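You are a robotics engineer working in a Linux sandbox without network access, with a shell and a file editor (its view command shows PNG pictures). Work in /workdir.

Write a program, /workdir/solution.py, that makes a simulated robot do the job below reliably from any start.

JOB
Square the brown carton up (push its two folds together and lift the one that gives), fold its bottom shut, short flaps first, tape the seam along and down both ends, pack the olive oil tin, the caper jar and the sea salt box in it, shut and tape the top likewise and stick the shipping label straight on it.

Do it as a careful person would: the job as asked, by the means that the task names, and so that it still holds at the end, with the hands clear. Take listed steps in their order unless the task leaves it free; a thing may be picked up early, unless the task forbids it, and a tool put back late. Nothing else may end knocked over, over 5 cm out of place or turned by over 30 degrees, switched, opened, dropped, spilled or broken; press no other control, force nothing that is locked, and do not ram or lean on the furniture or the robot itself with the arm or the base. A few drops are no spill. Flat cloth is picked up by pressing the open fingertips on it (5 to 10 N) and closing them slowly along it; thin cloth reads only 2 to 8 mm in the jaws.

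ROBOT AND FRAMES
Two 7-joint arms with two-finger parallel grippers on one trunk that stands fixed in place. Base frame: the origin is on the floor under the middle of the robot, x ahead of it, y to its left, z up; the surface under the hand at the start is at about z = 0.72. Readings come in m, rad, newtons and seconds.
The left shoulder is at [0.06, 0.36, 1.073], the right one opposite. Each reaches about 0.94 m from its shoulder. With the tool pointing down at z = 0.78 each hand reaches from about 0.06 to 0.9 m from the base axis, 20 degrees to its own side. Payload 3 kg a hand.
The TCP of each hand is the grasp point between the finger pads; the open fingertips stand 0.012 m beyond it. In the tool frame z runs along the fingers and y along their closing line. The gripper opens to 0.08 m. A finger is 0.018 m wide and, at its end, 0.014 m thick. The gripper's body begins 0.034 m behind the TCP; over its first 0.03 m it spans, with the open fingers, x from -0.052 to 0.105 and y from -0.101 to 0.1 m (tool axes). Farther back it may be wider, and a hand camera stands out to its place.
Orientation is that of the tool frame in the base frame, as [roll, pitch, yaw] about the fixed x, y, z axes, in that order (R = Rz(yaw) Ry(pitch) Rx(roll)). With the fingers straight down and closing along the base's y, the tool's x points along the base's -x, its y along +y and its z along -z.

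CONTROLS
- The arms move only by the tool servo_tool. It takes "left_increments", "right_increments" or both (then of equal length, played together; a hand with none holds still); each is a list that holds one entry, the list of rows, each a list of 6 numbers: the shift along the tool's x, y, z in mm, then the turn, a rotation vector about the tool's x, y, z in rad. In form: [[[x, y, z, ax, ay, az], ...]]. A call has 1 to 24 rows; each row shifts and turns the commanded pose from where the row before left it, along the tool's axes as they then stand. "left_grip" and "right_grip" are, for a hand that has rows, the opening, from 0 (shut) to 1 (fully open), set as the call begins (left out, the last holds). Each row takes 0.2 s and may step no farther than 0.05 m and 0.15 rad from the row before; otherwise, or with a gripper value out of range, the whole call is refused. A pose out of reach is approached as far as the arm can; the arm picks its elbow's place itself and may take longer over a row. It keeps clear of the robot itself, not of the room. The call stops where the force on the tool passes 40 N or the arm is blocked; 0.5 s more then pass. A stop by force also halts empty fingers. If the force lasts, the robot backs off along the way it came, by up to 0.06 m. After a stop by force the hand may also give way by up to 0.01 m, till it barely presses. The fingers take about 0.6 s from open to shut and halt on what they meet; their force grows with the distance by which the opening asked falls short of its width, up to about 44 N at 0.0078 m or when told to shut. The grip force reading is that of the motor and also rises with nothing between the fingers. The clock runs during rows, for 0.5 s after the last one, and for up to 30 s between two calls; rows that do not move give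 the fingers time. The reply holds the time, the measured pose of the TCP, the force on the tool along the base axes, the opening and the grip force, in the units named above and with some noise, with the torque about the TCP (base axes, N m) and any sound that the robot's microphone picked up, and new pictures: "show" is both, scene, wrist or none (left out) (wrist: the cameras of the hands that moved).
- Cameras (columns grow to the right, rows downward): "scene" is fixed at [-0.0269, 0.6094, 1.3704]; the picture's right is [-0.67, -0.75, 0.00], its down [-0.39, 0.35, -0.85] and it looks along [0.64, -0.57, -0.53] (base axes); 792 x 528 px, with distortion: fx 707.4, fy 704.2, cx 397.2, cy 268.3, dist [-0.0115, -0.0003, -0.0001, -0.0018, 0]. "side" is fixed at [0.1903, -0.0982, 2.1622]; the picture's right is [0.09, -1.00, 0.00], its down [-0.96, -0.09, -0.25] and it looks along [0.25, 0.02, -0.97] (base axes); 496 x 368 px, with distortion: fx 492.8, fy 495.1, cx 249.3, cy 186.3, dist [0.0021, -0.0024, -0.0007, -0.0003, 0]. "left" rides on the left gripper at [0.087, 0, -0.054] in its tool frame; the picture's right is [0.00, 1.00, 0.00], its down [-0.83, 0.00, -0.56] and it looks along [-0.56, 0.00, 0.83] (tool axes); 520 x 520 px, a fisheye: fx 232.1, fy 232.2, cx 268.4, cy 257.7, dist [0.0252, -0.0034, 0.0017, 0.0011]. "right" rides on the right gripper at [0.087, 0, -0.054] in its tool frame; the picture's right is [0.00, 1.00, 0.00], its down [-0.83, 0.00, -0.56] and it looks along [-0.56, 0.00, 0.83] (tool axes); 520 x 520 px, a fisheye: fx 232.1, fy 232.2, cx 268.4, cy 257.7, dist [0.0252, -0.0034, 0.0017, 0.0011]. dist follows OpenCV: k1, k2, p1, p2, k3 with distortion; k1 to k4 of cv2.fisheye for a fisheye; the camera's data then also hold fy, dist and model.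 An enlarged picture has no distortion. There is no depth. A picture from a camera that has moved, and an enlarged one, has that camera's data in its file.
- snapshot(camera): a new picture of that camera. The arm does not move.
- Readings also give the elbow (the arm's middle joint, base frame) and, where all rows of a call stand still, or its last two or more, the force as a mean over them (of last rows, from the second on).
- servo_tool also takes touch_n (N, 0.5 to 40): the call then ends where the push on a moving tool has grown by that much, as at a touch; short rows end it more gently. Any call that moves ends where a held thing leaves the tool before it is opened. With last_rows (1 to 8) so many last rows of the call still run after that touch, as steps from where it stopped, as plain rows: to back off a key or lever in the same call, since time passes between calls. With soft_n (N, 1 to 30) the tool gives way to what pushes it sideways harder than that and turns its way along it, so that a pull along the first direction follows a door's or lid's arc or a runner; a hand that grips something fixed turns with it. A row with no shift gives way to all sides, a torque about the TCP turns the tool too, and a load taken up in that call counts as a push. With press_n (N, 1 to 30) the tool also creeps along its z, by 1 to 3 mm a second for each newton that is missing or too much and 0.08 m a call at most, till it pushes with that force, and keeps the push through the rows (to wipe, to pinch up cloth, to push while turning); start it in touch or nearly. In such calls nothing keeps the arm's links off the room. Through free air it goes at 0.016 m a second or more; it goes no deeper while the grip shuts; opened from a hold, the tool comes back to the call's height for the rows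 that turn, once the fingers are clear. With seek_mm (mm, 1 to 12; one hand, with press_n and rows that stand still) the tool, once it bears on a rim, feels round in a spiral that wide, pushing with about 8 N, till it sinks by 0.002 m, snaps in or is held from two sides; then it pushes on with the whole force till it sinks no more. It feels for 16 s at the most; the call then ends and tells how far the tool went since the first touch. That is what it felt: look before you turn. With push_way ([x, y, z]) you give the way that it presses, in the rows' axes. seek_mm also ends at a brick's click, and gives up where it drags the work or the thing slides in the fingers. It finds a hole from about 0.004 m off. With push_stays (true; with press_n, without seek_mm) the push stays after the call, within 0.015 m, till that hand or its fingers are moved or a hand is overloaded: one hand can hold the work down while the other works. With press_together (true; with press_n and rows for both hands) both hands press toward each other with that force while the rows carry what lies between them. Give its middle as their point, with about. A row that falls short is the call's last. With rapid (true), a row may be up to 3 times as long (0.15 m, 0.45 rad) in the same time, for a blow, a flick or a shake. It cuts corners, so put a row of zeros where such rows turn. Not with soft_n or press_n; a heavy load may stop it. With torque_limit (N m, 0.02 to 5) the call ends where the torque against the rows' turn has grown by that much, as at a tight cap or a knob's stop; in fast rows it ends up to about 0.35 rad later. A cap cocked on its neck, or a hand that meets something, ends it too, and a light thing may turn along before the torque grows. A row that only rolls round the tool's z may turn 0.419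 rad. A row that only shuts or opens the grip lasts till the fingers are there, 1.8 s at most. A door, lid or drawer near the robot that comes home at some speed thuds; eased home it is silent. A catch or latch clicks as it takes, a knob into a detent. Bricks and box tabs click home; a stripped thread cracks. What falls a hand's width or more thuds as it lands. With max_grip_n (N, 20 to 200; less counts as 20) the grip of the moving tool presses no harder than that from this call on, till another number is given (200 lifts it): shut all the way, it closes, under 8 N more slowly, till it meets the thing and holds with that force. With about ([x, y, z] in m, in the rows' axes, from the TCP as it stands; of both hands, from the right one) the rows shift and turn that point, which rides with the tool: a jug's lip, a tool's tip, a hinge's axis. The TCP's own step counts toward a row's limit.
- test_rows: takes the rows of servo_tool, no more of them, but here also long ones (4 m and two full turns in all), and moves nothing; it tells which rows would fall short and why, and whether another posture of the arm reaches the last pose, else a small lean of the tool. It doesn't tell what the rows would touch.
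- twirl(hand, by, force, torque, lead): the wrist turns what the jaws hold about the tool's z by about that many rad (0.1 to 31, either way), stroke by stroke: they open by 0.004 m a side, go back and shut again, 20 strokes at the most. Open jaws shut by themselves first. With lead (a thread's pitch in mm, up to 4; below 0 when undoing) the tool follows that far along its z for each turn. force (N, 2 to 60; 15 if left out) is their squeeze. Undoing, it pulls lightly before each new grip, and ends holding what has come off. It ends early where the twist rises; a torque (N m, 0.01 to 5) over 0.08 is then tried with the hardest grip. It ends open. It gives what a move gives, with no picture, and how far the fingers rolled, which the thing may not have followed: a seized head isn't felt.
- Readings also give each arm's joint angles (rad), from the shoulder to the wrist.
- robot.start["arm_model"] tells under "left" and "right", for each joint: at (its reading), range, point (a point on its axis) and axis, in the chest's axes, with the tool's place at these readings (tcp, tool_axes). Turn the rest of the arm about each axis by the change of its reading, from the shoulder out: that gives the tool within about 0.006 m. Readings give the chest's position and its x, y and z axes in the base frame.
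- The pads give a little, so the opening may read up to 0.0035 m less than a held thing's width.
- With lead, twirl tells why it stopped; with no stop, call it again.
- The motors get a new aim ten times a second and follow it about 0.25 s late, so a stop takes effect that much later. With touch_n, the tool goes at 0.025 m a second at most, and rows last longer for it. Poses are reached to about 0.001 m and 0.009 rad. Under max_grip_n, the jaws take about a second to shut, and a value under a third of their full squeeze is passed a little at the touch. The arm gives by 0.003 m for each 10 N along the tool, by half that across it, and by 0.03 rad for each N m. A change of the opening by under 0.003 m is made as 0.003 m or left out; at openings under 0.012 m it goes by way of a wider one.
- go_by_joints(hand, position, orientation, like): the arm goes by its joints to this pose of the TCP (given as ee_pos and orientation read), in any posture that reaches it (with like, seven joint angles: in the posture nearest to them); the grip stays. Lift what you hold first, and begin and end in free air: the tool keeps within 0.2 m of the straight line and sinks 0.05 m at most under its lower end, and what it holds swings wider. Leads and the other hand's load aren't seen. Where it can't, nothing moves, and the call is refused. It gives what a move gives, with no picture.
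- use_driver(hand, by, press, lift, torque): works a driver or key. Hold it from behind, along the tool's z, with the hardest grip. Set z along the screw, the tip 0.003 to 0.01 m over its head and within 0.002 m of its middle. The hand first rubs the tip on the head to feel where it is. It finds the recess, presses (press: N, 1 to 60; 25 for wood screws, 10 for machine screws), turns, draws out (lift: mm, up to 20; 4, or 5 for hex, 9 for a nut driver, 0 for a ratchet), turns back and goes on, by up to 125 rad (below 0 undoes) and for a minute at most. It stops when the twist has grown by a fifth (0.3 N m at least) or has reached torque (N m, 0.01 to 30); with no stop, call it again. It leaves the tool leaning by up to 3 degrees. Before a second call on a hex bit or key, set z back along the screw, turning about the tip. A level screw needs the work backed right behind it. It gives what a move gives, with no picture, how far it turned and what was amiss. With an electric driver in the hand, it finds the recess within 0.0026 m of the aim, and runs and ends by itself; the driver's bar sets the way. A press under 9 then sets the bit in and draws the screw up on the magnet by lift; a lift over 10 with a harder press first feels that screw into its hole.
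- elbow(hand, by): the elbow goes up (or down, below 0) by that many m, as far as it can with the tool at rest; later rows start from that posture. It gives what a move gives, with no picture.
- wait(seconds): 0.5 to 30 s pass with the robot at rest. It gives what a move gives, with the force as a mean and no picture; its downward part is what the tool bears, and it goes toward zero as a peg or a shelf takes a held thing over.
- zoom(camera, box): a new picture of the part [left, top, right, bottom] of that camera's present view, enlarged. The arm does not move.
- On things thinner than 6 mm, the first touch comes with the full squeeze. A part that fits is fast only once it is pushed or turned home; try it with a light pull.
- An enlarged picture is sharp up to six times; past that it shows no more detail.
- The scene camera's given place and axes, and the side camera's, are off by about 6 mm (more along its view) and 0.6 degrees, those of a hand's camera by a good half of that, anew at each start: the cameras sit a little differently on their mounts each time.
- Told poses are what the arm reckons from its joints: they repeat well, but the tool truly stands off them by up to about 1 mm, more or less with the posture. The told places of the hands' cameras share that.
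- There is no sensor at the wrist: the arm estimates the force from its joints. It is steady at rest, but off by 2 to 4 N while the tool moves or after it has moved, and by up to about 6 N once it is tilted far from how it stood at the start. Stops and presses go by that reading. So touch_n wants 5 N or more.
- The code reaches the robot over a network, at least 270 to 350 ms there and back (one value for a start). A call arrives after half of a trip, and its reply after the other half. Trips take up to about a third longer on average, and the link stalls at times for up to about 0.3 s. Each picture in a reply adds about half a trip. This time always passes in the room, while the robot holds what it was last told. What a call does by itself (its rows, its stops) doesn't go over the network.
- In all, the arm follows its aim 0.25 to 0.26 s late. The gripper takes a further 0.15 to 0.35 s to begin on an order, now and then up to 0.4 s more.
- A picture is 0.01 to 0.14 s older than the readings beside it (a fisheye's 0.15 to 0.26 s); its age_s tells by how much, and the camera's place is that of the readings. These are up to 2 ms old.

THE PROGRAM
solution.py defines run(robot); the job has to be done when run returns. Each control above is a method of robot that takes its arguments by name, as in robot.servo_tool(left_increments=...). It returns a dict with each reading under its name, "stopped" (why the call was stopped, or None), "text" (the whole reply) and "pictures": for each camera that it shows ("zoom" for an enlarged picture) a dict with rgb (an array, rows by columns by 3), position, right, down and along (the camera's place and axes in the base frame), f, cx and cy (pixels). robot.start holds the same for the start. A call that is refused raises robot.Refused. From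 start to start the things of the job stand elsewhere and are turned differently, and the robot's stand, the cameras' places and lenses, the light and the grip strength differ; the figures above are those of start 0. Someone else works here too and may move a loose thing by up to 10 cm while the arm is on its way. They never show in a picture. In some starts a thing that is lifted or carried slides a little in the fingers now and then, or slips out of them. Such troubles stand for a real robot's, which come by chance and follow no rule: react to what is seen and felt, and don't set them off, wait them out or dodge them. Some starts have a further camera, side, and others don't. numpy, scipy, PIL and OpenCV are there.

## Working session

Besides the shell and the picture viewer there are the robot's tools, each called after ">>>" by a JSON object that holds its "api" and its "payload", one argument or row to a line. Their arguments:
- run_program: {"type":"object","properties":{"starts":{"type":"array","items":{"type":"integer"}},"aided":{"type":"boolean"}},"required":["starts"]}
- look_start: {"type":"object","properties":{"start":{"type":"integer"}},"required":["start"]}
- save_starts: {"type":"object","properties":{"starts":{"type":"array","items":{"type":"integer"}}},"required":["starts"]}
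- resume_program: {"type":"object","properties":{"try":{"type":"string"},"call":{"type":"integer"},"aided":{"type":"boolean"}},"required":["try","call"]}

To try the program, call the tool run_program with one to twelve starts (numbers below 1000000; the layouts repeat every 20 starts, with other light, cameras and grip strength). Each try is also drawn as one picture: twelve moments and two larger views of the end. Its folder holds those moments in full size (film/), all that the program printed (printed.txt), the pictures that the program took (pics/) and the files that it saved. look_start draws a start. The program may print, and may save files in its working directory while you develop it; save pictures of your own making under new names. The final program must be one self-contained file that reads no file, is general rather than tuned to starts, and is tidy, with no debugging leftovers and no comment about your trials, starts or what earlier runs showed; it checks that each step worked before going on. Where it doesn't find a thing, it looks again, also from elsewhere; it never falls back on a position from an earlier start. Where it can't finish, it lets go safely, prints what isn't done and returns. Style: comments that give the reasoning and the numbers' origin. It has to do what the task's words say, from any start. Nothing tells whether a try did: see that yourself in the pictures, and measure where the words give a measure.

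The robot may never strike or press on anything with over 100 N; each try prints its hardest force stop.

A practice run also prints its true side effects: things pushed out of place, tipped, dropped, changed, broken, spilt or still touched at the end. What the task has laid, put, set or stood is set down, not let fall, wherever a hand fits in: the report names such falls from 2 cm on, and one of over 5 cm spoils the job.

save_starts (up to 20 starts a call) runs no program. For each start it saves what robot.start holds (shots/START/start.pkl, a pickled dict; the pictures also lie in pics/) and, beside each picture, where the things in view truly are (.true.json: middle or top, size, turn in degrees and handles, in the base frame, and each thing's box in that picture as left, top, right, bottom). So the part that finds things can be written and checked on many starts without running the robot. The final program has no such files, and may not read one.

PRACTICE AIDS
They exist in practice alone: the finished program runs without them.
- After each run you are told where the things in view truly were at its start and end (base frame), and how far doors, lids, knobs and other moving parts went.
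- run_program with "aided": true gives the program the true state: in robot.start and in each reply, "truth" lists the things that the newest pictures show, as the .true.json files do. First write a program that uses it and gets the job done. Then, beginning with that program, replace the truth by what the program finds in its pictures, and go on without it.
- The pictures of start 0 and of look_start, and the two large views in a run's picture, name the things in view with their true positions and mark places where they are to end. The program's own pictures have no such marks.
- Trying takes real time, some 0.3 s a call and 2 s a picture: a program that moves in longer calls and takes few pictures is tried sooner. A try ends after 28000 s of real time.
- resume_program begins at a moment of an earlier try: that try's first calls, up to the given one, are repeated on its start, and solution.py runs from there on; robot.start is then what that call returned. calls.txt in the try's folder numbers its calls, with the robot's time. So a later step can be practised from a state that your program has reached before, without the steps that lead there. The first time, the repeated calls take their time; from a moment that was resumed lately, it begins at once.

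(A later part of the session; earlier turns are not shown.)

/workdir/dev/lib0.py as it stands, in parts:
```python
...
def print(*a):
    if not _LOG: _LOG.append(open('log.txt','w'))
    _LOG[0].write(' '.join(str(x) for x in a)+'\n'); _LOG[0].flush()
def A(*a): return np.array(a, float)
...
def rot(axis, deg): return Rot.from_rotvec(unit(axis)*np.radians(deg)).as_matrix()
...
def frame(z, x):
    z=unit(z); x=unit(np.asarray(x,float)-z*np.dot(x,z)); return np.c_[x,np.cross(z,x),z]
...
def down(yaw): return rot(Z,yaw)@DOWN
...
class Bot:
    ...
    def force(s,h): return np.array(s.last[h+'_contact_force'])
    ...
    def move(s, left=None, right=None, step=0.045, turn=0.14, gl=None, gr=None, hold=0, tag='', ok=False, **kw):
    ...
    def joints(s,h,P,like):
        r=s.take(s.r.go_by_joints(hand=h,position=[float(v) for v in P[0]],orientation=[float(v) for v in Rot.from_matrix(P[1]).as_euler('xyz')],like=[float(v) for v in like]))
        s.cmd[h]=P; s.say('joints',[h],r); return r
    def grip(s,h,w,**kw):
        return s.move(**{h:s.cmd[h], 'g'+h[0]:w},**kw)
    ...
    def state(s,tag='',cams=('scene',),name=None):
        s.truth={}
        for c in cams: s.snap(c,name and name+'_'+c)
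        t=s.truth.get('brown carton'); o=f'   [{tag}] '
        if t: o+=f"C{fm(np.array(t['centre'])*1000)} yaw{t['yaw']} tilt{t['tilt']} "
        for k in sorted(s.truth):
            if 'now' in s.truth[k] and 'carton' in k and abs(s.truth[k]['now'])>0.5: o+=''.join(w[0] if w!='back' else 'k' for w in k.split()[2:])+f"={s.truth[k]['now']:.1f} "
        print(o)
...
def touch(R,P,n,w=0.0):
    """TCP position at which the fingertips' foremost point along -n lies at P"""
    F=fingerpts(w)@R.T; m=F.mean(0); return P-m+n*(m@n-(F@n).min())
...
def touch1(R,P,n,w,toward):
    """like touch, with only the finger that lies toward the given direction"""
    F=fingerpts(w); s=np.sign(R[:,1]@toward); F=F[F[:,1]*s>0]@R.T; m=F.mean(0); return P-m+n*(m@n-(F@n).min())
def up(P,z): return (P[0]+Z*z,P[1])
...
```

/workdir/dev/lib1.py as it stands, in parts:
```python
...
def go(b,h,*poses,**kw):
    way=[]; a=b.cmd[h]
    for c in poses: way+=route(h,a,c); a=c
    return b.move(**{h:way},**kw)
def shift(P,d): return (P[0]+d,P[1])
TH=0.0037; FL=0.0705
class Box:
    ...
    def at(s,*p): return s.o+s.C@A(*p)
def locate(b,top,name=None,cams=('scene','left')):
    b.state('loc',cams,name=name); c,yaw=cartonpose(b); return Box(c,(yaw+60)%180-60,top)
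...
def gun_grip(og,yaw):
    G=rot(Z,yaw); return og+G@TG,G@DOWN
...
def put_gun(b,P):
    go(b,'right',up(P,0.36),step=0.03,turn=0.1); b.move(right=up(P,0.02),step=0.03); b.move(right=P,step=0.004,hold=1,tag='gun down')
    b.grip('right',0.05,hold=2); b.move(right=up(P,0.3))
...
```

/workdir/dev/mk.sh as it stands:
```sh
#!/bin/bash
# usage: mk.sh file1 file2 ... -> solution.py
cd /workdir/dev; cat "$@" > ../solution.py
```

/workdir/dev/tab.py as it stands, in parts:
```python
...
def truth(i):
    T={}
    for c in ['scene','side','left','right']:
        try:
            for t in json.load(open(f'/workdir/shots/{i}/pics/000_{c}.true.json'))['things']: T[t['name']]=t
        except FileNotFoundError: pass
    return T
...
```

```bash
cd /workdir/dev; cat > e37.py <<'EOF'
def main(b):
    k=Box((0.4765,-0.196),40,0.892)
    go(b,'left',(A(0.4,0.1,1.15),down(-40))); b.joints('left',(A(0.45,0.15,1.15),down(-40)),[0.5,0,0,2,0,1.1,0])
    P=gun_grip(A(0.463,-0.509,0.749)+rot(Z,10)@A(0.007,0,0),10); put_gun(b,P)
    def S1(lam):
      def S(s,gap,z=0,w=0.05):
        R=k.C@rot(X,-s*lam)@frame(-Z,-s*Y); n=s*k.C[:,1]
        return touch(R,k.at(0,s*(0.07+TH+gap),-0.025+z),n,w),R
      return S,0.05
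    def S2(lam):
      def S(s,gap,z=0):
        R=k.C@rot(X,-s*lam)@frame(-Z,s*X); n=s*k.C[:,1]
        return touch1(R,k.at(0,s*(0.07+TH+gap),-0.02+z),n,0.06,n),R
      return S,0.06
    def st(tag):
        b.state(tag,('scene',)); print('      ',b.truth['brown carton'].get('foot_top_z'))
    for nm,(S,w) in (('pad55',S2(55)),('l60',S1(60)),('l75',S1(75)),('l88',S1(88))):
        go(b,'left',up(S(1,0.06),0.1),gl=w); go(b,'right',up(S(-1,0.06),0.1),gr=w)
        b.move(left=S(1,0.03),right=S(-1,0.03),step=0.015); g=-0.004
        b.move(left=S(1,g),right=S(-1,g),step=0.004,hold=3,tag=nm)
        b.move(left=S(1,g,0.012),right=S(-1,g,0.012),step=0.004,hold=2); st('lift')
        b.move(left=S(1,g,0),right=S(-1,g,0),step=0.004,hold=1)
        b.move(left=[S(1,0.03),up(S(1,0.06),0.1)],right=[S(-1,0.03),up(S(-1,0.06),0.1)],step=0.015)
EOF
./mk.sh lib0.py lib1.py lib2.py lib3.py e37.py
```

```text
(no output)
```

>>> {"api": "resume_program", "payload": {
  "try": "045_start5",
  "call": 121,
  "aided": true
}}

```text
start 5: the program ran to its end; ended at 307 s after 11 calls; force stops 0; side effects: none; picture: runs/050_start5/film.png
truly, at the start (base frame, m): brown carton middle [0.518, -0.125, 0.722], turned -90.0 degrees; olive oil tin middle [0.422, 0.16, 0.74], turned -38.0 degrees; brown carton inside top [0.473, -0.125, 0.793], turned -90.0 degrees; caper jar middle [0.596, 0.136, 0.753], turned -19.0 degrees; sea salt box middle [0.755, 0.088, 0.74], turned -99.0 degrees; shipping label middle [0.743, -0.045, 0.795], turned -90.0 degrees; brown carton back top flap middle [0.604, -0.265, 0.731], turned to 0.0 degrees (shut 90.0, open 0.0); brown carton back wall middle [0.518, -0.265, 0.731], turned to 178.0 degrees (shut 90.0, open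 0.0); brown carton front top flap middle [0.604, -0.125, 0.722], turned to 0.0 degrees (shut 90.0, open 0.0); green lid middle [0.513, 0.265, 0.732], turned -90.0 degrees; brown carton right top flap middle [0.6, -0.3, 0.724], turned to -0.0 degrees (shut 90.0, open 0.0); brown carton left top flap middle [0.6, -0.09, 0.728], turned to 0.0 degrees (shut 90.0, open 0.0); blue lid middle [0.598, 0.265, 0.732], turned -90.0 degrees; brown carton right wall middle [0.518, -0.3, 0.724], turned to 2.0 degrees (shut 90.0, open 0.0); brown carton left wall middle [0.518, -0.09, 0.728], turned to 2.0 degrees (shut 90.0, open 0.0); black lid middle [0.428, 0.265, 0.732], turned -90.0 degrees
truly, at the end (base frame, m): brown carton middle [0.52, -0.253, 0.841], turned 40.0 degrees; olive oil tin middle [0.422, 0.16, 0.74], turned -38.0 degrees; brown carton inside top [0.474, -0.198, 0.886], turned 40.0 degrees; caper jar middle [0.596, 0.136, 0.753], turned -19.0 degrees; sea salt box middle [0.755, 0.088, 0.74], turned -99.0 degrees; shipping label middle [0.743, -0.045, 0.795], turned -90.0 degrees; brown carton front bottom flap middle [0.498, -0.226, 0.892], turned to 90.3 degrees (shut 90.0, open 0.0); brown carton back bottom flap middle [0.456, -0.166, 0.892], turned to 90.3 degrees (shut 90.0, open 0.0); brown carton back wall middle [0.433, -0.139, 0.841], turned to 92.7 degrees (shut 90.0, open 0.0); brown carton left bottom flap middle [0.423, -0.243, 0.888], turned to 90.0 degrees (shut 90.0, open 0.0); brown carton right bottom flap middle [0.53, -0.149, 0.888], turned to 90.0 degrees (shut 90.0, open 0.0); brown carton left wall middle [0.395, -0.264, 0.841], turned to 87.3 degrees (shut 90.0, open 0.0); brown carton right wall middle [0.559, -0.127, 0.841],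 turned to 87.3 degrees (shut 90.0, open 0.0); brown carton front top flap middle [0.52, -0.252, 0.755], turned to 1.4 degrees (shut 90.0, open 0.0); brown carton back top flap middle [0.434, -0.14, 0.755], turned to 1.7 degrees (shut 90.0, open 0.0); brown carton left top flap middle [0.395, -0.264, 0.759], turned to 0.0 degrees (shut 90.0, open 0.0)
truly, parts that move: brown carton back top flap turns from 90 (shut) to 0 (open) degrees: 0 at the start, 0 to 1.7 on the way, 1.7 at the end; brown carton back wall turns from 90 (shut) to 0 (open) degrees: 178 at the start, 92.7 to 178 on the way, 92.7 at the end; brown carton front top flap turns from 90 (shut) to 0 (open) degrees: 0 at the start, 0 to 1.4 on the way, 1.4 at the end; brown carton right top flap turns from 90 (shut) to 0 (open) degrees: -0 at the start, -0 to -0 on the way, -0 at the end; brown carton left top flap turns from 90 (shut) to 0 (open) degrees: 0 at the start, 0 to 0 on the way, 0 at the end; brown carton right wall turns from 90 (shut) to 0 (open) degrees: 2 at the start, 2 to 87.3 on the way, 87.3 at the end; brown carton left wall turns from 90 (shut) to 0 (open) degrees: 2 at the start, 2 to 87.3 on the way, 87.3 at the end; brown carton left bottom flap turns from 90 (shut) to 0 (open) degrees: 90 at the start, 90 to 90 on the way, 90 at the end
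```

```bash
cd /workdir; dev/L
```

```text
/workdir/runs/050_start5
#2 joints l p(450,150,1150) e(0,-0,0) a0.3 F(0.6,-1.3,0.2) o80.0
#5 gun down r p(508,-501,752) e(-1,-0,1) a0.2 F(-1.0,-1.9,-0.2) o22.1
#10  l p(399,-104,994) e(0,0,0) a0.0 F(1.7,-2.5,0.0) o60.2
#10  r p(552,-286,981) e(0,0,0) a0.0 F(0.0,1.0,3.1) o60.2
    10 ['left hand out of reach, approached as far as the arm can: row 2 (row 2: joint 6 at its end (1 is at the shoulder); short by 0.013 m and 0.0 rad)']
   [abort] C(520,-253,841) yaw40.0 tilt90 kbf=90.3 ktf=1.7 kw=92.7 fbf=90.3 ftf=1.4 lbf=90.0 lw=87.3 rbf=90.0 rw=87.3 
{'left': array([ 1.543,  0.213, -0.597,  2.587, -0.005, -0.565, -1.422]), 'right': array([-0.216,  0.368,  0.127,  1.892,  0.585,  1.644, -0.969])}
ABORT
```

```bash
cd /workdir/dev; cat > e37.py <<'EOF'
def main(b):
    k=Box((0.4765,-0.196),40,0.892)
    go(b,'left',(A(0.4,0.1,1.15),down(-40))); b.joints('left',(A(0.45,0.15,1.15),down(-40)),[0.5,0,0,2,0,1.1,0])
    P=gun_grip(A(0.463,-0.509,0.749)+rot(Z,10)@A(0.007,0,0),10); put_gun(b,P)
    def S1(lam):
      def S(s,gap,z=0,w=0.05):
        R=k.C@rot(X,-s*lam)@frame(-Z,s*Y); n=s*k.C[:,1]
        return touch(R,k.at(0,s*(0.07+TH+gap),-0.025+z),n,w),R
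      return S,0.05
    def S2(lam):
      def S(s,gap,z=0):
        R=k.C@rot(X,-s*lam)@frame(-Z,-X); n=s*k.C[:,1]
        return touch1(R,k.at(0,s*(0.07+TH+gap),-0.02+z),n,0.06,n),R
      return S,0.06
    def st(tag):
        b.state(tag,('scene',)); print('      ',b.truth['brown carton'].get('foot_top_z'))
    first=True
    for nm,(S,w) in (('l35',S1(35)),('pad55',S2(55)),('l60',S1(60)),('l75',S1(75)),('l88',S1(88))):
        go(b,'left',up(S(1,0.06),0.1),gl=w); go(b,'right',up(S(-1,0.06),0.1),gr=w)
        b.move(left=S(1,0.03),right=S(-1,0.03),step=0.015); g=-0.004
        b.move(left=S(1,g),right=S(-1,g),step=0.004,hold=3,tag=nm)
        if first:
            k=Box((0.52,-0.17),0,0.892); b.move(left=S(1,g),right=S(-1,g),step=0.01,turn=0.05); first=False
        b.move(left=S(1,g,0.012),right=S(-1,g,0.012),step=0.004,hold=2); st('lift')
        b.move(left=S(1,g,0),right=S(-1,g,0),step=0.004,hold=1)
        b.move(left=[S(1,0.03),up(S(1,0.06),0.1)],right=[S(-1,0.03),up(S(-1,0.06),0.1)],step=0.015)
EOF
./mk.sh lib0.py lib1.py lib2.py lib3.py e37.py
```

```text
(no output)
```

>>> {"api": "resume_program", "payload": {
  "try": "045_start5",
  "call": 121,
  "aided": true
}}

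```text
start 5: the program ran to its end; ended at 390 s after 48 calls; force stops 0; side effects: none; picture: runs/051_start5/film.png
truly, at the start (base frame, m): brown carton middle [0.518, -0.125, 0.722], turned -90.0 degrees; olive oil tin middle [0.422, 0.16, 0.74], turned -38.0 degrees; brown carton inside top [0.473, -0.125, 0.793], turned -90.0 degrees; caper jar middle [0.596, 0.136, 0.753], turned -19.0 degrees; sea salt box middle [0.755, 0.088, 0.74], turned -99.0 degrees; shipping label middle [0.743, -0.045, 0.795], turned -90.0 degrees; brown carton back top flap middle [0.604, -0.265, 0.731], turned to 0.0 degrees (shut 90.0, open 0.0); brown carton back wall middle [0.518, -0.265, 0.731], turned to 178.0 degrees (shut 90.0, open 0.0); brown carton front top flap middle [0.604, -0.125, 0.722], turned to 0.0 degrees (shut 90.0, open 0.0); green lid middle [0.513, 0.265, 0.732], turned -90.0 degrees; brown carton right top flap middle [0.6, -0.3, 0.724], turned to -0.0 degrees (shut 90.0, open 0.0); brown carton left top flap middle [0.6, -0.09, 0.728], turned to 0.0 degrees (shut 90.0, open 0.0); blue lid middle [0.598, 0.265, 0.732], turned -90.0 degrees; brown carton right wall middle [0.518, -0.3, 0.724], turned to 2.0 degrees (shut 90.0, open 0.0); brown carton left wall middle [0.518, -0.09, 0.728], turned to 2.0 degrees (shut 90.0, open 0.0); black lid middle [0.428, 0.265, 0.732], turned -90.0 degrees
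truly, at the end (base frame, m): brown carton middle [0.427, -0.241, 0.841], turned 0.0 degrees; olive oil tin middle [0.422, 0.16, 0.74], turned -38.0 degrees; brown carton inside top [0.427, -0.169, 0.886], turned 0.0 degrees; caper jar middle [0.596, 0.136, 0.753], turned -19.0 degrees; sea salt box middle [0.755, 0.088, 0.74], turned -99.0 degrees; shipping label middle [0.743, -0.045, 0.795], turned -90.0 degrees; brown carton back bottom flap middle [0.434, -0.133, 0.892], turned to 90.2 degrees (shut 90.0, open 0.0); brown carton front bottom flap middle [0.427, -0.206, 0.892], turned to 90.2 degrees (shut 90.0, open 0.0); brown carton right bottom flap middle [0.501, -0.168, 0.888], turned to 89.9 degrees (shut 90.0, open 0.0); brown carton back wall middle [0.434, -0.098, 0.841], turned to 92.8 degrees (shut 90.0, open 0.0); brown carton right wall middle [0.537, -0.169, 0.841], turned to 87.2 degrees (shut 90.0, open 0.0); brown carton left bottom flap middle [0.359, -0.171, 0.888], turned to 89.9 degrees (shut 90.0, open 0.0); brown carton back top flap middle [0.434, -0.098, 0.755], turned to 0.6 degrees (shut 90.0, open 0.0); brown carton front top flap middle [0.427, -0.24, 0.755], turned to 1.2 degrees (shut 90.0, open 0.0); red tape gun middle [0.55, -0.476, 0.749], turned 10.0 degrees; brown carton left wall middle [0.323, -0.169, 0.841], turned to 87.2 degrees (shut 90.0, open 0.0)
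truly, parts that move: brown carton back top flap turns from 90 (shut) to 0 (open) degrees: 0 at the start, 0 to 1.7 on the way, 0.6 at the end; brown carton back wall turns from 90 (shut) to 0 (open) degrees: 178 at the start, 92.7 to 178 on the way, 92.8 at the end; brown carton front top flap turns from 90 (shut) to 0 (open) degrees: 0 at the start, 0 to 1.4 on the way, 1.2 at the end; brown carton right top flap turns from 90 (shut) to 0 (open) degrees: -0 at the start, -0 to -0 on the way, -0 at the end; brown carton left top flap turns from 90 (shut) to 0 (open) degrees: 0 at the start, 0 to 0 on the way, 0 at the end; brown carton right wall turns from 90 (shut) to 0 (open) degrees: 2 at the start, 2 to 87.3 on the way, 87.2 at the end; brown carton left wall turns from 90 (shut) to 0 (open) degrees: 2 at the start, 2 to 87.3 on the way, 87.2 at the end; brown carton left bottom flap turns from 90 (shut) to 0 (open) degrees: 90 at the start, 89.9 to 90 on the way, 89.9 at the end
```

```bash
cd /workdir; dev/L
```

```text
/workdir/runs/051_start5
#2 joints l p(450,150,1150) e(0,0,0) a0.3 F(1.1,-1.2,0.9) o80.0
#5 gun down r p(509,-501,752) e(-0,-0,1) a0.4 F(-0.9,-2.7,-2.3) o22.1
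#11 l35 l p(420,-130,875) e(-2,2,-2) a0.4 F(-5.4,5.5,0.5) o49.9
#11 l35 r p(534,-264,879) e(4,-4,2) a0.6 F(6.5,-8.8,1.5) o49.9
   [lift] C(425,-242,841) yaw0.0 tilt90 kbf=90.3 ktf=1.1 kw=92.7 fbf=90.3 ftf=1.3 lbf=90.0 lw=87.3 rbf=90.0 rw=87.3 
       [0.791, 0.892]
#20 pad55 l p(522,-105,909) e(2,3,0) a0.6 F(3.3,7.4,2.3) o60.5
#20 pad55 r p(522,-236,911) e(2,-4,2) a0.8 F(-1.7,-9.1,-0.2) o60.8
   [lift] C(428,-241,848) yaw0.0 tilt90 kbf=90.3 ktf=1.1 kw=92.8 fbf=90.3 ftf=1.3 lbf=90.0 lw=87.2 rbf=90.0 rw=87.2 
       [0.791, 0.905]
#28 l60 l p(521,-82,873) e(1,4,-0) a0.2 F(3.2,9.2,0.4) o49.9
#28 l60 r p(521,-259,875) e(1,-4,2) a0.3 F(-0.5,-12.0,1.0) o49.9
   [lift] C(426,-242,841) yaw0.0 tilt90 kbf=90.3 ktf=0.8 kw=92.8 fbf=90.2 ftf=1.3 lbf=89.9 lw=87.2 rbf=89.9 rw=87.2 
       [0.791, 0.892]
#36 l75 l p(522,-83,870) e(2,4,0) a0.2 F(2.3,8.0,0.2) o49.9
#36 l75 r p(521,-258,871) e(1,-4,0) a0.1 F(-0.6,-8.2,0.2) o49.9
   [lift] C(428,-242,854) yaw0.0 tilt90 kbf=90.3 ktf=0.7 kw=92.8 fbf=90.2 ftf=1.3 lbf=89.9 lw=87.2 rbf=89.9 rw=87.2 
       [0.803, 0.904]
#44 l88 l p(522,-85,867) e(2,3,-0) a0.4 F(2.3,8.5,1.7) o49.9
#44 l88 r p(521,-256,869) e(1,-4,1) a0.1 F(-2.2,-10.3,1.9) o49.9
   [lift] C(427,-242,852) yaw0.0 tilt90 kbf=90.2 ktf=0.6 kw=92.8 fbf=90.2 ftf=1.2 lbf=89.9 lw=87.2 rbf=89.9 rw=87.2 
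       [0.801, 0.903]
```

```bash
cd /workdir/dev
cat > lib3.py <<'EOF'
HW=0.0505
def carry(b,hands,c0,way,**kw):
    """way: list of (centre, rotation since the start)"""
    P={h:b.cmd[h] for h in hands}
    return b.move(**{h:[(c+Q@(P[h][0]-c0),Q@P[h][1]) for c,Q in way] for h in hands},**kw)
def turnway(c0,yaw0,c1,yaw1,top):
    way=[(c0+Z*0.015,np.eye(3))]
    for t in np.linspace(0,1,15):
        c=c0+(c1-c0)*t; c[2]=top; way.append((c,rot(Z,yaw0+(yaw1-yaw0)*t)@rot(Y,90*t)@rot(Z,-yaw0)))
    return way+[(c1+Z*0.012,way[-1][1])]
def wallp(k,s,gap,lam,x=0,z=-0.025,w=0.05):
    R=k.C@rot(X,-s*lam)@frame(-Z,s*Y); n=s*k.C[:,1]
    return touch(R,k.at(x,s*(0.07+TH+gap),z),n,w),R
def swivel(b,k,yaw):
    S=lambda k,s,g:wallp(k,s,g,30,w=0.08)
    go(b,'left',up(S(k,1,0.05),0.12),gl=0.08); go(b,'right',up(S(k,-1,0.05),0.12),gr=0.08)
    b.move(left=S(k,1,0.02),right=S(k,-1,0.02),step=0.02); b.move(left=S(k,1,0.001),right=S(k,-1,0.001),step=0.004)
    ks=[Box(k.o,a,k.o[2]) for a in np.linspace(k.yaw,yaw,12)]; k=ks[-1]
    b.move(left=[S(j,1,0.0) for j in ks],right=[S(j,-1,0.0) for j in ks],hold=1,tag='swivel')
    b.move(left=S(k,1,0.03),right=S(k,-1,0.03),step=0.01)
def squeeze_turn(b,k,c1,yaw1):
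    S=lambda s,g:wallp(k,s,g,82,x=-0.055,z=-0.02)
    b.move(left=S(1,0.03),right=S(-1,0.03),gl=0.05,gr=0.05); b.move(left=S(1,0.015),right=S(-1,0.015),step=0.01); b.move(left=S(1,-0.005),right=S(-1,-0.005),step=0.003,hold=2,tag='squeeze')
    c0=k.at(0,0,-HW); c1=A(*c1,T+E); way=turnway(c0,k.yaw,c1,yaw1,T+0.17)
    carry(b,('left','right'),c0,way+[],step=0.012,turn=0.09,hold=1,tag='turned'); b.state('air',name='sq')
    b.move(**{h:up(b.cmd[h],-0.012) for h in b.cmd},step=0.003,hold=1,tag='down')
    y=rot(Z,yaw1)[:,1]
    b.move(left=[shift(b.cmd['left'],y*0.025),shift(b.cmd['left'],y*0.06+Z*0.15)],right=[shift(b.cmd['right'],-y*0.025),shift(b.cmd['right'],-y*0.06+Z*0.15)])
def tip_up(b,c0,yaw0,rise,reach,c1,yaw1,az=-10):
    C=rot(Z,yaw0); R=C@rot(Z,az)@frame(X,Y); P=c0+C@A(-reach+0.016,0,rise); back=-C[:,0]
    go(b,'left',(P+back*0.08+Z*0.15,rot(C[:,1],40)@R),(P+back*0.05,R),gl=0.04,tag='pre'); b.state('pre',('left',),name='tip')
    b.move(left=(P,R),step=0.02); b.grip('left',0,hold=3,tag='pinch')
    carry(b,('left',),c0,turnway(c0,yaw0,c1,yaw1,T+0.17),step=0.015,turn=0.1,hold=1,tag='tipped'); b.state('air',('scene','left'),name='tip2')
    b.move(left=up(b.cmd['left'],-0.012),step=0.003,hold=1,tag='down'); b.grip('left',0.03,hold=1); b.move(left=up(b.cmd['left'],0.1))
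def splay_pose(k,s,be,back=0):
    C=k.C; lean=np.interp(be,[-90,-20],[3,20]); R=C@rot(X,-s*lean)@frame(-Z,s*Y); r=np.interp(be,[-150,-90],[0.045,0.055])
    n=C@rot(X,s*be)@(s*Y); u=C@rot(X,s*be)@Z
    return touch(R,k.at(0,s*0.07,0)+u*r-n*back,-n,0.06),R
def splay(b,k,amax):
    S=lambda s,be,back=0:splay_pose(k,s,be,back)
    go(b,'left',up(S(1,0,0.0),0.1),gl=0.06); go(b,'right',shift(up(S(-1,0,0.0),0.1),-k.C[:,1]*0.1),up(S(-1,0,0.0),0.1),gr=0.06)
    b.move(left=up(S(1,0,0.018),0.04),right=up(S(-1,0,0.018),0.04),step=0.02); b.move(left=S(1,0,0.018),right=S(-1,0,0.018),step=0.005)
    for xs in (np.arange(0,-31,-3),np.arange(-35,-91,-5),np.arange(-95,amax-1,-5)):
        b.move(left=[S(1,x) for x in xs],right=[S(-1,x) for x in xs],step=0.005,hold=2,tag='splay'); b.state(cams=('left','right'))
    xs=np.arange(amax,-59,8)
    b.move(left=[S(1,x,0.003) for x in xs]+[up(S(1,-60),0.15)],right=[S(-1,x,0.003) for x in xs]+[up(S(-1,-60),0.15)],step=0.02)
HOME={'left':[0.5,0,0,2,0,1.1,0],'right':[0,0,0,2,0,1.1,0]}
EOF
cat > e38.py <<'EOF'
def main(b):
    k=Box((0.4765,-0.196),40,0.892)
    go(b,'left',(A(0.4,0.1,1.15),down(-40))); b.joints('left',(A(0.45,0.15,1.15),down(-40)),HOME['left'])
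    P=gun_grip(A(0.463,-0.509,0.749)+rot(Z,10)@A(0.007,0,0),10); put_gun(b,P)
    swivel(b,k,0); k=locate(b,0.892,'a'); print(k.o,k.yaw)
    squeeze_turn(b,k,(0.51,-0.2),-10); b.state('end',('scene','left'),name='b'); print(b.truth['brown carton'])
    go(b,'right',(A(0.55,-0.5,1.1),down(0)))
    tip_up(b,A(0.51,-0.2,T+E),-10,0.105+TH/2,0.117,A(0.49,-0.2,T+TH+HW),0)
    b.joints('left',(A(0.5,0.1,1.1),down(-80)),HOME['left'])
    k=locate(b,T+TH+2*HW,'c'); print(k.o,k.yaw); print([ (n,t.get('pivot'),t.get('top')) for n,t in b.truth.items() if 'carton' in n])
    splay(b,k,-140); b.state('end',('scene','left','right'),name='d')
EOF
./mk.sh lib0.py lib1.py lib2.py lib3.py e38.py
```

```text
(no output)
```

>>> {"api": "resume_program", "payload": {
  "try": "045_start5",
  "call": 121,
  "aided": true
}}

```text
start 5: the program ran to its end; ended at 409 s after 58 calls; force stops 0; side effects: none; picture: runs/052_start5/film.png
truly, at the start (base frame, m): brown carton middle [0.518, -0.125, 0.722], turned -90.0 degrees; olive oil tin middle [0.422, 0.16, 0.74], turned -38.0 degrees; brown carton inside top [0.473, -0.125, 0.793], turned -90.0 degrees; caper jar middle [0.596, 0.136, 0.753], turned -19.0 degrees; sea salt box middle [0.755, 0.088, 0.74], turned -99.0 degrees; shipping label middle [0.743, -0.045, 0.795], turned -90.0 degrees; brown carton back top flap middle [0.604, -0.265, 0.731], turned to 0.0 degrees (shut 90.0, open 0.0); brown carton back wall middle [0.518, -0.265, 0.731], turned to 178.0 degrees (shut 90.0, open 0.0); brown carton front top flap middle [0.604, -0.125, 0.722], turned to 0.0 degrees (shut 90.0, open 0.0); green lid middle [0.513, 0.265, 0.732], turned -90.0 degrees; brown carton right top flap middle [0.6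, -0.3, 0.724], turned to -0.0 degrees (shut 90.0, open 0.0); brown carton left top flap middle [0.6, -0.09, 0.728], turned to 0.0 degrees (shut 90.0, open 0.0); blue lid middle [0.598, 0.265, 0.732], turned -90.0 degrees; brown carton right wall middle [0.518, -0.3, 0.724], turned to 2.0 degrees (shut 90.0, open 0.0); brown carton left wall middle [0.518, -0.09, 0.728], turned to 2.0 degrees (shut 90.0, open 0.0); black lid middle [0.428, 0.265, 0.732], turned -90.0 degrees
truly, at the end (base frame, m): brown carton middle [0.489, -0.273, 0.772], turned 177.0 degrees; olive oil tin middle [0.422, 0.16, 0.74], turned -38.0 degrees; brown carton inside top [0.493, -0.201, 0.728], turned 177.0 degrees; caper jar middle [0.596, 0.136, 0.753], turned -19.0 degrees; sea salt box middle [0.755, 0.088, 0.74], turned -99.0 degrees; shipping label middle [0.743, -0.045, 0.795], turned -90.0 degrees; brown carton back top flap middle [0.492, -0.095, 0.832], turned to -75.0 degrees (shut 90.0, open 0.0); brown carton front top flap middle [0.487, -0.308, 0.829], turned to -79.6 degrees (shut 90.0, open 0.0); brown carton left top flap middle [0.596, -0.207, 0.855], turned to -0.2 degrees (shut 90.0, open 0.0); brown carton right top flap middle [0.383, -0.195, 0.855], turned to 0.0 degrees (shut 90.0, open 0.0); brown carton back wall middle [0.49, -0.129, 0.772], turned to 92.8 degrees (shut 90.0, open 0.0); brown carton left wall middle [0.596, -0.207, 0.772], turned to 87.2 degrees (shut 90.0, open 0.0); brown carton right wall middle [0.383, -0.195, 0.772], turned to 87.2 degrees (shut 90.0, open 0.0); brown carton front bottom flap middle [0.491, -0.237, 0.722], turned to 90.2 degrees (shut 90.0, open 0.0); brown carton back bottom flap middle [0.488, -0.165, 0.722], turned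 to 90.2 degrees (shut 90.0, open 0.0); brown carton left bottom flap middle [0.56, -0.207, 0.726], turned to 89.9 degrees (shut 90.0, open 0.0)
truly, parts that move: brown carton back top flap turns from 90 (shut) to 0 (open) degrees: 0 at the start, -136.1 to 1.7 on the way, -75 at the end; brown carton back wall turns from 90 (shut) to 0 (open) degrees: 178 at the start, 92.7 to 178 on the way, 92.8 at the end; brown carton front top flap turns from 90 (shut) to 0 (open) degrees: 0 at the start, -144.1 to 1.4 on the way, -79.6 at the end; brown carton right top flap turns from 90 (shut) to 0 (open) degrees: -0 at the start, -0 to -0 on the way, 0 at the end; brown carton left top flap turns from 90 (shut) to 0 (open) degrees: 0 at the start, -3.3 to 0 on the way, -0.2 at the end; brown carton right wall turns from 90 (shut) to 0 (open) degrees: 2 at the start, 2 to 87.3 on the way, 87.2 at the end; brown carton left wall turns from 90 (shut) to 0 (open) degrees: 2 at the start, 2 to 87.3 on the way, 87.2 at the end; brown carton left bottom flap turns from 90 (shut) to 0 (open) degrees: 90 at the start, 89.9 to 90 on the way, 89.9 at the end
```

```bash
cd /workdir; dev/L 400
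```

```text
/workdir/runs/052_start5
#2 joints l p(450,150,1150) e(0,-0,0) a0.3 F(0.6,-1.3,0.2) o80.0
#5 gun down r p(508,-501,752) e(-1,-0,1) a0.2 F(-1.0,-1.9,-0.2) o22.1
#12 swivel l p(476,-109,877) e(-0,-0,-0) a0.2 F(2.4,1.2,1.2) o80.0
#12 swivel r p(477,-284,878) e(1,-0,1) a0.2 F(-0.9,-2.9,2.2) o80.0
   [loc] C(472,-268,841) yaw0.0 tilt90 kbf=90.3 ktf=1.2 kw=92.7 fbf=90.3 ftf=1.4 lbf=90.0 lw=87.3 rbf=90.0 rw=87.3 
[ 0.4755 -0.196   0.892 ] 0.0
#18 squeeze l p(421,-110,874) e(1,5,0) a0.2 F(1.7,14.1,1.2) o50.2
#18 squeeze r p(422,-283,875) e(2,-6,1) a0.4 F(-1.0,-15.5,1.6) o49.9
#20 turned l p(558,-120,895) e(2,5,-0) a0.5 F(5.2,11.4,4.6) o50.2
#20 turned r p(528,-291,896) e(0,-5,0) a0.9 F(-1.2,-11.0,0.0) o50.2
   [air] C(498,-271,844) yaw-98.0 tilt90 kbf=90.3 ktf=1.1 kw=92.8 fbf=90.2 ftf=1.2 lbf=90.0 lw=87.3 rbf=90.0 rw=87.2 
#22 down l p(559,-121,885) e(3,4,1) a0.4 F(5.6,7.9,7.9) o49.3
#22 down r p(529,-292,886) e(1,-6,2) a0.9 F(-2.2,-13.9,6.4) o50.2
   [end] C(499,-268,828) yaw81.0 tilt87 kbf=90.3 ktf=1.1 kw=92.7 fbf=90.2 ftf=1.2 lbf=89.9 lw=87.3 rbf=89.9 rw=87.3 
{'name': 'brown carton', 'centre': [0.499, -0.268, 0.828], 'size': [0.21, 0.101, 0.004], 'yaw': 81.0, 'tilt': 87, 'foot_top_z': [0.723, 0.933]}
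#28 pre l p(360,-174,936) e(-1,-0,0) a0.4 F(1.5,-2.8,1.7) o40.0
   [pre] C(499,-268,828) yaw81.0 tilt87 kbf=90.3 ktf=1.1 kw=92.7 fbf=90.2 ftf=1.2 lbf=89.9 lw=87.3 rbf=89.9 rw=87.3 
#31 pinch l p(410,-182,935) e(-1,1,-0) a0.1 F(1.7,-5.4,-1.2) o3.2
#33 tipped l p(596,-199,887) e(-1,1,-0) a0.2 F(-1.2,-0.7,-0.4) o3.2
   [air] C(493,-269,779) yaw177.0 tilt89 kbf=90.2 ktf=1.1 kw=92.7 fbf=90.2 ftf=1.2 lbf=89.9 ltf=-3.3 lw=87.2 rbf=89.9 rw=87.3 
#36 down l p(596,-200,875) e(-0,1,-0) a0.2 F(0.3,-0.9,-0.2) o3.2
#39 joints l p(500,100,1100) e(0,0,-0) a0.2 F(1.1,-1.1,1.1) o30.4
   [loc] C(490,-269,772) yaw177.0 tilt90 ktf=1.1 kw=92.8 ftf=1.2 
[ 0.49   -0.197   0.8247] -3.0
[('brown carton', None, None), ('brown carton back top flap', [0.49, -0.125, 0.823], None), ('brown carton front top flap', [0.49, -0.269, 0.823], None), ('brown carton left top flap', [0.597, -0.202, 0.819], None), ('brown carton back wall', [0.385, -0.123, 0.772], None), ('brown carton right top flap', [0.384, -0.193, 0.819], None)]
#46 splay l p(494,-106,890) e(-1,-3,2) a0.5 F(-0.2,-6.7,4.0) o60.2
#46 splay r p(486,-289,889) e(1,1,1) a0.5 F(-1.0,5.5,4.5) o60.2
   [] C(489,-274,772) yaw177.0 tilt90 kbf=90.2 ktf=-29.3 kw=92.8 fbf=90.2 ftf=-22.8 lbf=89.9 lw=87.2 rbf=89.9 rw=87.2 
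#49 splay l p(496,-72,839) e(-0,-1,2) a0.1 F(-0.9,-2.9,3.7) o60.2
#49 splay r p(484,-323,840) e(1,-0,3) a0.4 F(0.4,-2.1,5.3) o59.8
   [] C(489,-273,772) yaw177.0 tilt90 kbf=90.2 ktf=-88.1 kw=92.8 fbf=90.2 ftf=-87.4 lbf=89.9 lw=87.2 rbf=89.9 rw=87.2 
#52 splay l p(496,-89,805) e(1,3,-0) a0.4 F(2.4,5.8,-0.6) o60.2
#52 splay r p(486,-304,808) e(1,-2,3) a0.4 F(-1.2,-6.5,5.4) o60.2
   [] C(489,-273,772) yaw177.0 tilt90 kbf=90.2 ktf=-136.1 kw=92.8 fbf=90.2 ftf=-144.1 lbf=89.9 lw=87.2 rbf=89.9 rw=87.2 
   [end] C(489,-273,772) yaw177.0 tilt90 kbf=90.2 ktf=-75.0 kw=92.8 fbf=90.2 ftf=-79.6 lbf=89.9 lw=87.2 rbf=89.9 rw=87.2 
```

```bash
cd /workdir; dev/M 3 520 sq_scene tip_left tip2_scene d_scene d_left d_right; python3 - <<'EOF'
import json
EOF
tail -3 runs/052_start5/calls.txt | cut -c1-200; cat runs/052_start5/q.txt | sed -n '16,58p' | awk 'NR%3==0'
```

```text
177 407.3 s snapshot
178 407.8 s snapshot
179 408.3 s snapshot
19 L(-0.63,1.66,1.40,2.10,-0.07,0.33,-0.63) (0.51,-0.11,0.95) R(-0.34,0.28,0.04,2.40,1.26,1.63,-1.62) (0.49,-0.29,0.95)
23 L(-0.65,1.23,1.38,1.94,0.61,0.72,-0.45) (0.57,-0.07,1.03) R(-0.42,0.21,-0.02,2.29,1.24,1.81,-0.96) (0.52,-0.35,1.03)
28 L(0.73,0.50,0.59,2.29,-2.28,1.51,1.08) (0.36,-0.17,0.94) R(-0.36,-0.14,0.07,2.15,0.01,1.13,-0.28) (0.55,-0.50,1.10)
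32 L(0.27,0.55,0.73,1.70,-0.96,0.71,-0.18) (0.54,-0.20,1.03) R(-0.36,-0.14,0.07,2.15,0.01,1.13,-0.28) (0.55,-0.50,1.10)
37 L(0.28,1.05,0.76,1.25,-0.63,0.96,-0.52) (0.60,-0.20,0.88) R(-0.36,-0.14,0.07,2.15,0.01,1.13,-0.28) (0.55,-0.50,1.10)
42 L(1.24,0.34,-0.46,1.93,0.60,0.75,-1.22) (0.49,-0.13,0.99) R(-0.36,-0.14,0.07,2.15,0.01,1.13,-0.28) (0.55,-0.50,1.10)
45 L(0.92,0.51,-0.08,1.92,0.56,0.54,-1.23) (0.49,-0.15,0.89) R(0.11,0.02,0.11,2.60,0.71,0.53,-1.91) (0.49,-0.24,0.89)
52 L(1.02,0.64,-0.23,1.93,0.32,0.58,-1.05) (0.50,-0.09,0.80) R(0.06,0.24,0.07,2.62,0.13,0.27,-1.51) (0.49,-0.30,0.81)
```

View /tmp/a.jpg

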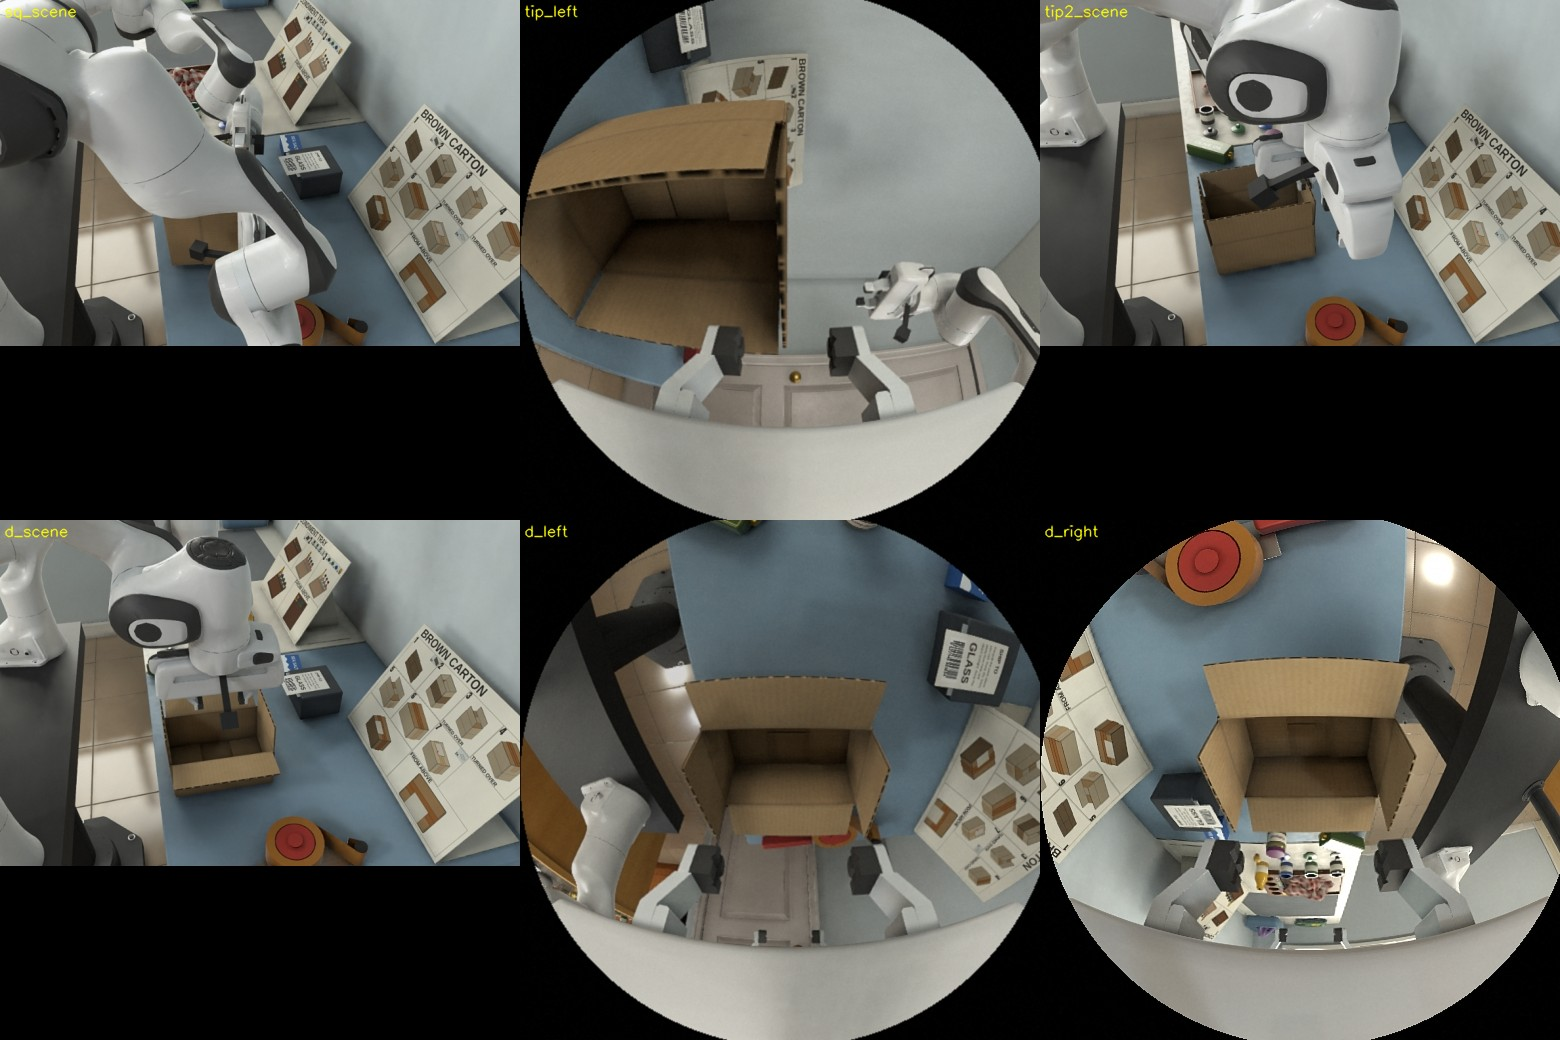

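```bash
cd /workdir/dev
cat > lib4.py <<'EOF'
def pack(b,k,c,yaw,ztop,width,off,lean_pick,lean_put,x,ztip,force,depth=0.015):
    """grip 'off' before the middle (camera side is +), hand yaw = carton's -180"""
    yaw=min((yaw+a for a in (-360,-180,0,180)),key=lambda a:abs(a+100)); G=rot(Z,yaw+180)
    R=G@rot(Y,lean_pick)@frame(-Z,X); P=A(c[0],c[1],ztop-depth)-G[:,0]*off-R[:,2]*0.012
    go(b,'left',(A(P[0],P[1],1.02),R),up((P,R),0.06),gl=0.08); b.move(left=(P,R),step=0.015)
    f0=b.force('left'); b.grip('left',0,hold=3,max_grip_n=force,tag='grip')
    b.move(left=up((P,R),0.03),step=0.01,hold=3,tag='lift'); b.move(left=(A(P[0],P[1],1.0),R),step=0.03)
    R2=k.C@rot(Y,lean_put)@frame(-Z,X); Q=k.at(x,0,0); Q[2]=ztip; Q-=R2[:,2]*0.012
    go(b,'left',(A(Q[0],Q[1],1.0),R2),step=0.03,turn=0.1); b.state('over',('left','scene'))
    b.move(left=up((Q,R2),0.04),step=0.02,hold=2,tag='in'); b.move(left=(Q,R2),step=0.004,hold=2,tag='down')
    b.grip('left',width+0.006,hold=3,tag='open'); b.move(left=up((Q,R2),0.04),step=0.01); b.move(left=(A(Q[0],Q[1],0.97),R2)); b.state('packed',('left',),name=f'p{b.n}')
    print([(n,t['centre'],t['yaw'],t['tilt']) for n,t in b.truth.items() if n in('olive oil tin','caper jar','sea salt box')])
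def raise_pose(k,s,be,back=0):
    C=k.C; R=C@rot(X,-s*25)@frame(-Z,s*Y); n=C@rot(X,s*be)@(s*Y); u=C@rot(X,s*be)@Z; h=k.at(0,s*0.07,0)
    if be<-25: return h+u*FL+n*TH+R[:,0]*(0.009+back),R
    return touch(R,h+u*0.058+n*(TH+back),n,0.06),R
def unsplay(b,k,a0,amax):
    S=lambda s,be,back=0:raise_pose(k,s,be,back)
    go(b,'left',up(S(1,a0,0.015),0.15),gl=0.06,max_grip_n=200); go(b,'right',up(S(-1,a0,0.015),0.15),gr=0.06)
    b.move(left=up(S(1,a0,0.015),0.04),right=up(S(-1,a0,0.015),0.04)); b.move(left=S(1,a0,0.015),right=S(-1,a0,0.015),step=0.008)
    for xs in (np.arange(a0,-40,4),np.arange(-40,1,4)):
        b.move(left=[S(1,x) for x in xs],right=[S(-1,x) for x in xs],step=0.005,hold=2,tag='raise'); b.state(cams=('left','right'))
    for am in amax:
        xs=np.arange(0,am+1,4); b.move(left=[S(1,x) for x in xs],right=[S(-1,x) for x in xs],hold=2,tag=f'raise{am}'); b.state(cams=('left','right'))
        xs=np.arange(am,-40,-8); b.move(left=[S(1,x) for x in xs],right=[S(-1,x) for x in xs],hold=2); b.state('rest',cams=('left','right'))
        if b.truth['brown carton back top flap']['now']>-3: break
        xs=np.arange(-36,1,6); b.move(left=[S(1,x) for x in xs],right=[S(-1,x) for x in xs])
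    b.move(left=up(b.cmd['left'],0.15),right=up(b.cmd['right'],0.15))
def edge_short(k,s,al,lift=0):
    C=k.C; lam=np.interp(al,[0,25,60,90],[20,30,25,15]); d=np.interp(al,[0,15,40,70],[.003,.003,.002,.001])
    R=C@rot(Y,s*lam)@frame(-Z,Y); n=C@rot(Y,-s*al)@(s*X); u=C@rot(Y,-s*al)@Z
    p=k.at(s*0.105,-0.01,-.004)+n*TH
    if al+lam<85: p=p+u*0.0665-R@A(0,0,0.012)
    else: p=touch(R,p+u*np.interp(al,[60,80],[0.060,0.052]),n,0)
    return p+Z*(lift-d),R
def fold_one(b,k,s,amax):
    S=lambda *a:edge_short(k,s,*a)
    go(b,'left',S(0,0.08),gl=0); b.move(left=S(0,0.015),step=0.02); b.move(left=S(0),step=0.003)
    for xs in (np.arange(2,41,2),np.arange(43,amax+1,3)):
        b.move(left=[S(x) for x in xs],hold=2,tag='short'); b.state(cams=('left',))
    b.move(left=[S(x,0.003) for x in np.arange(amax,45,-8)]+[S(45,0.08)]); b.state('rest',cams=('left',))
EOF
cat > e39.py <<'EOF'
def main(b):
    k=Box((0.4765,-0.196),40,0.892)
    go(b,'left',(A(0.4,0.1,1.15),down(-40))); b.joints('left',(A(0.45,0.15,1.15),down(-40)),HOME['left'])
    P=gun_grip(A(0.463,-0.509,0.749)+rot(Z,10)@A(0.007,0,0),10); put_gun(b,P)
    swivel(b,k,0); k=locate(b,0.892); 
    squeeze_turn(b,k,(0.51,-0.2),-10)
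    go(b,'right',(A(0.55,-0.5,1.1),down(0)))
    tip_up(b,A(0.51,-0.2,T+E),-10,0.105+TH/2,0.117,A(0.48,-0.2,T+TH+HW),43)
    b.joints('left',(A(0.5,0.1,1.1),down(-80)),HOME['left'])
    k=locate(b,0.823); print(k.o,k.yaw)
    splay(b,k,-140); go(b,'right',(A(0.55,-0.5,1.1),down(0))); k=locate(b,0.823); print(k.o,k.yaw)
    pack(b,k,(0.422,0.16),-38,0.76,0.054,0.045,-14,0,-0.012,0.782,30)
    pack(b,k,(0.596,0.136),-100,0.785,0.052,0,12,12,-0.063,0.786,25)
    pack(b,k,(0.755,0.088),-99,0.76,0.054,0.012,0,0,-0.004,0.789,20,depth=0.02)
    k=locate(b,0.823); print(k.o,k.yaw)
    unsplay(b,k,-76,(16,32,44)); go(b,'right',(A(0.55,-0.5,1.1),down(0))); k=locate(b,0.823,'u'); print(k.o,k.yaw)
EOF
./mk.sh lib0.py lib1.py lib2.py lib3.py lib4.py e39.py
```

```text
(no output)
```

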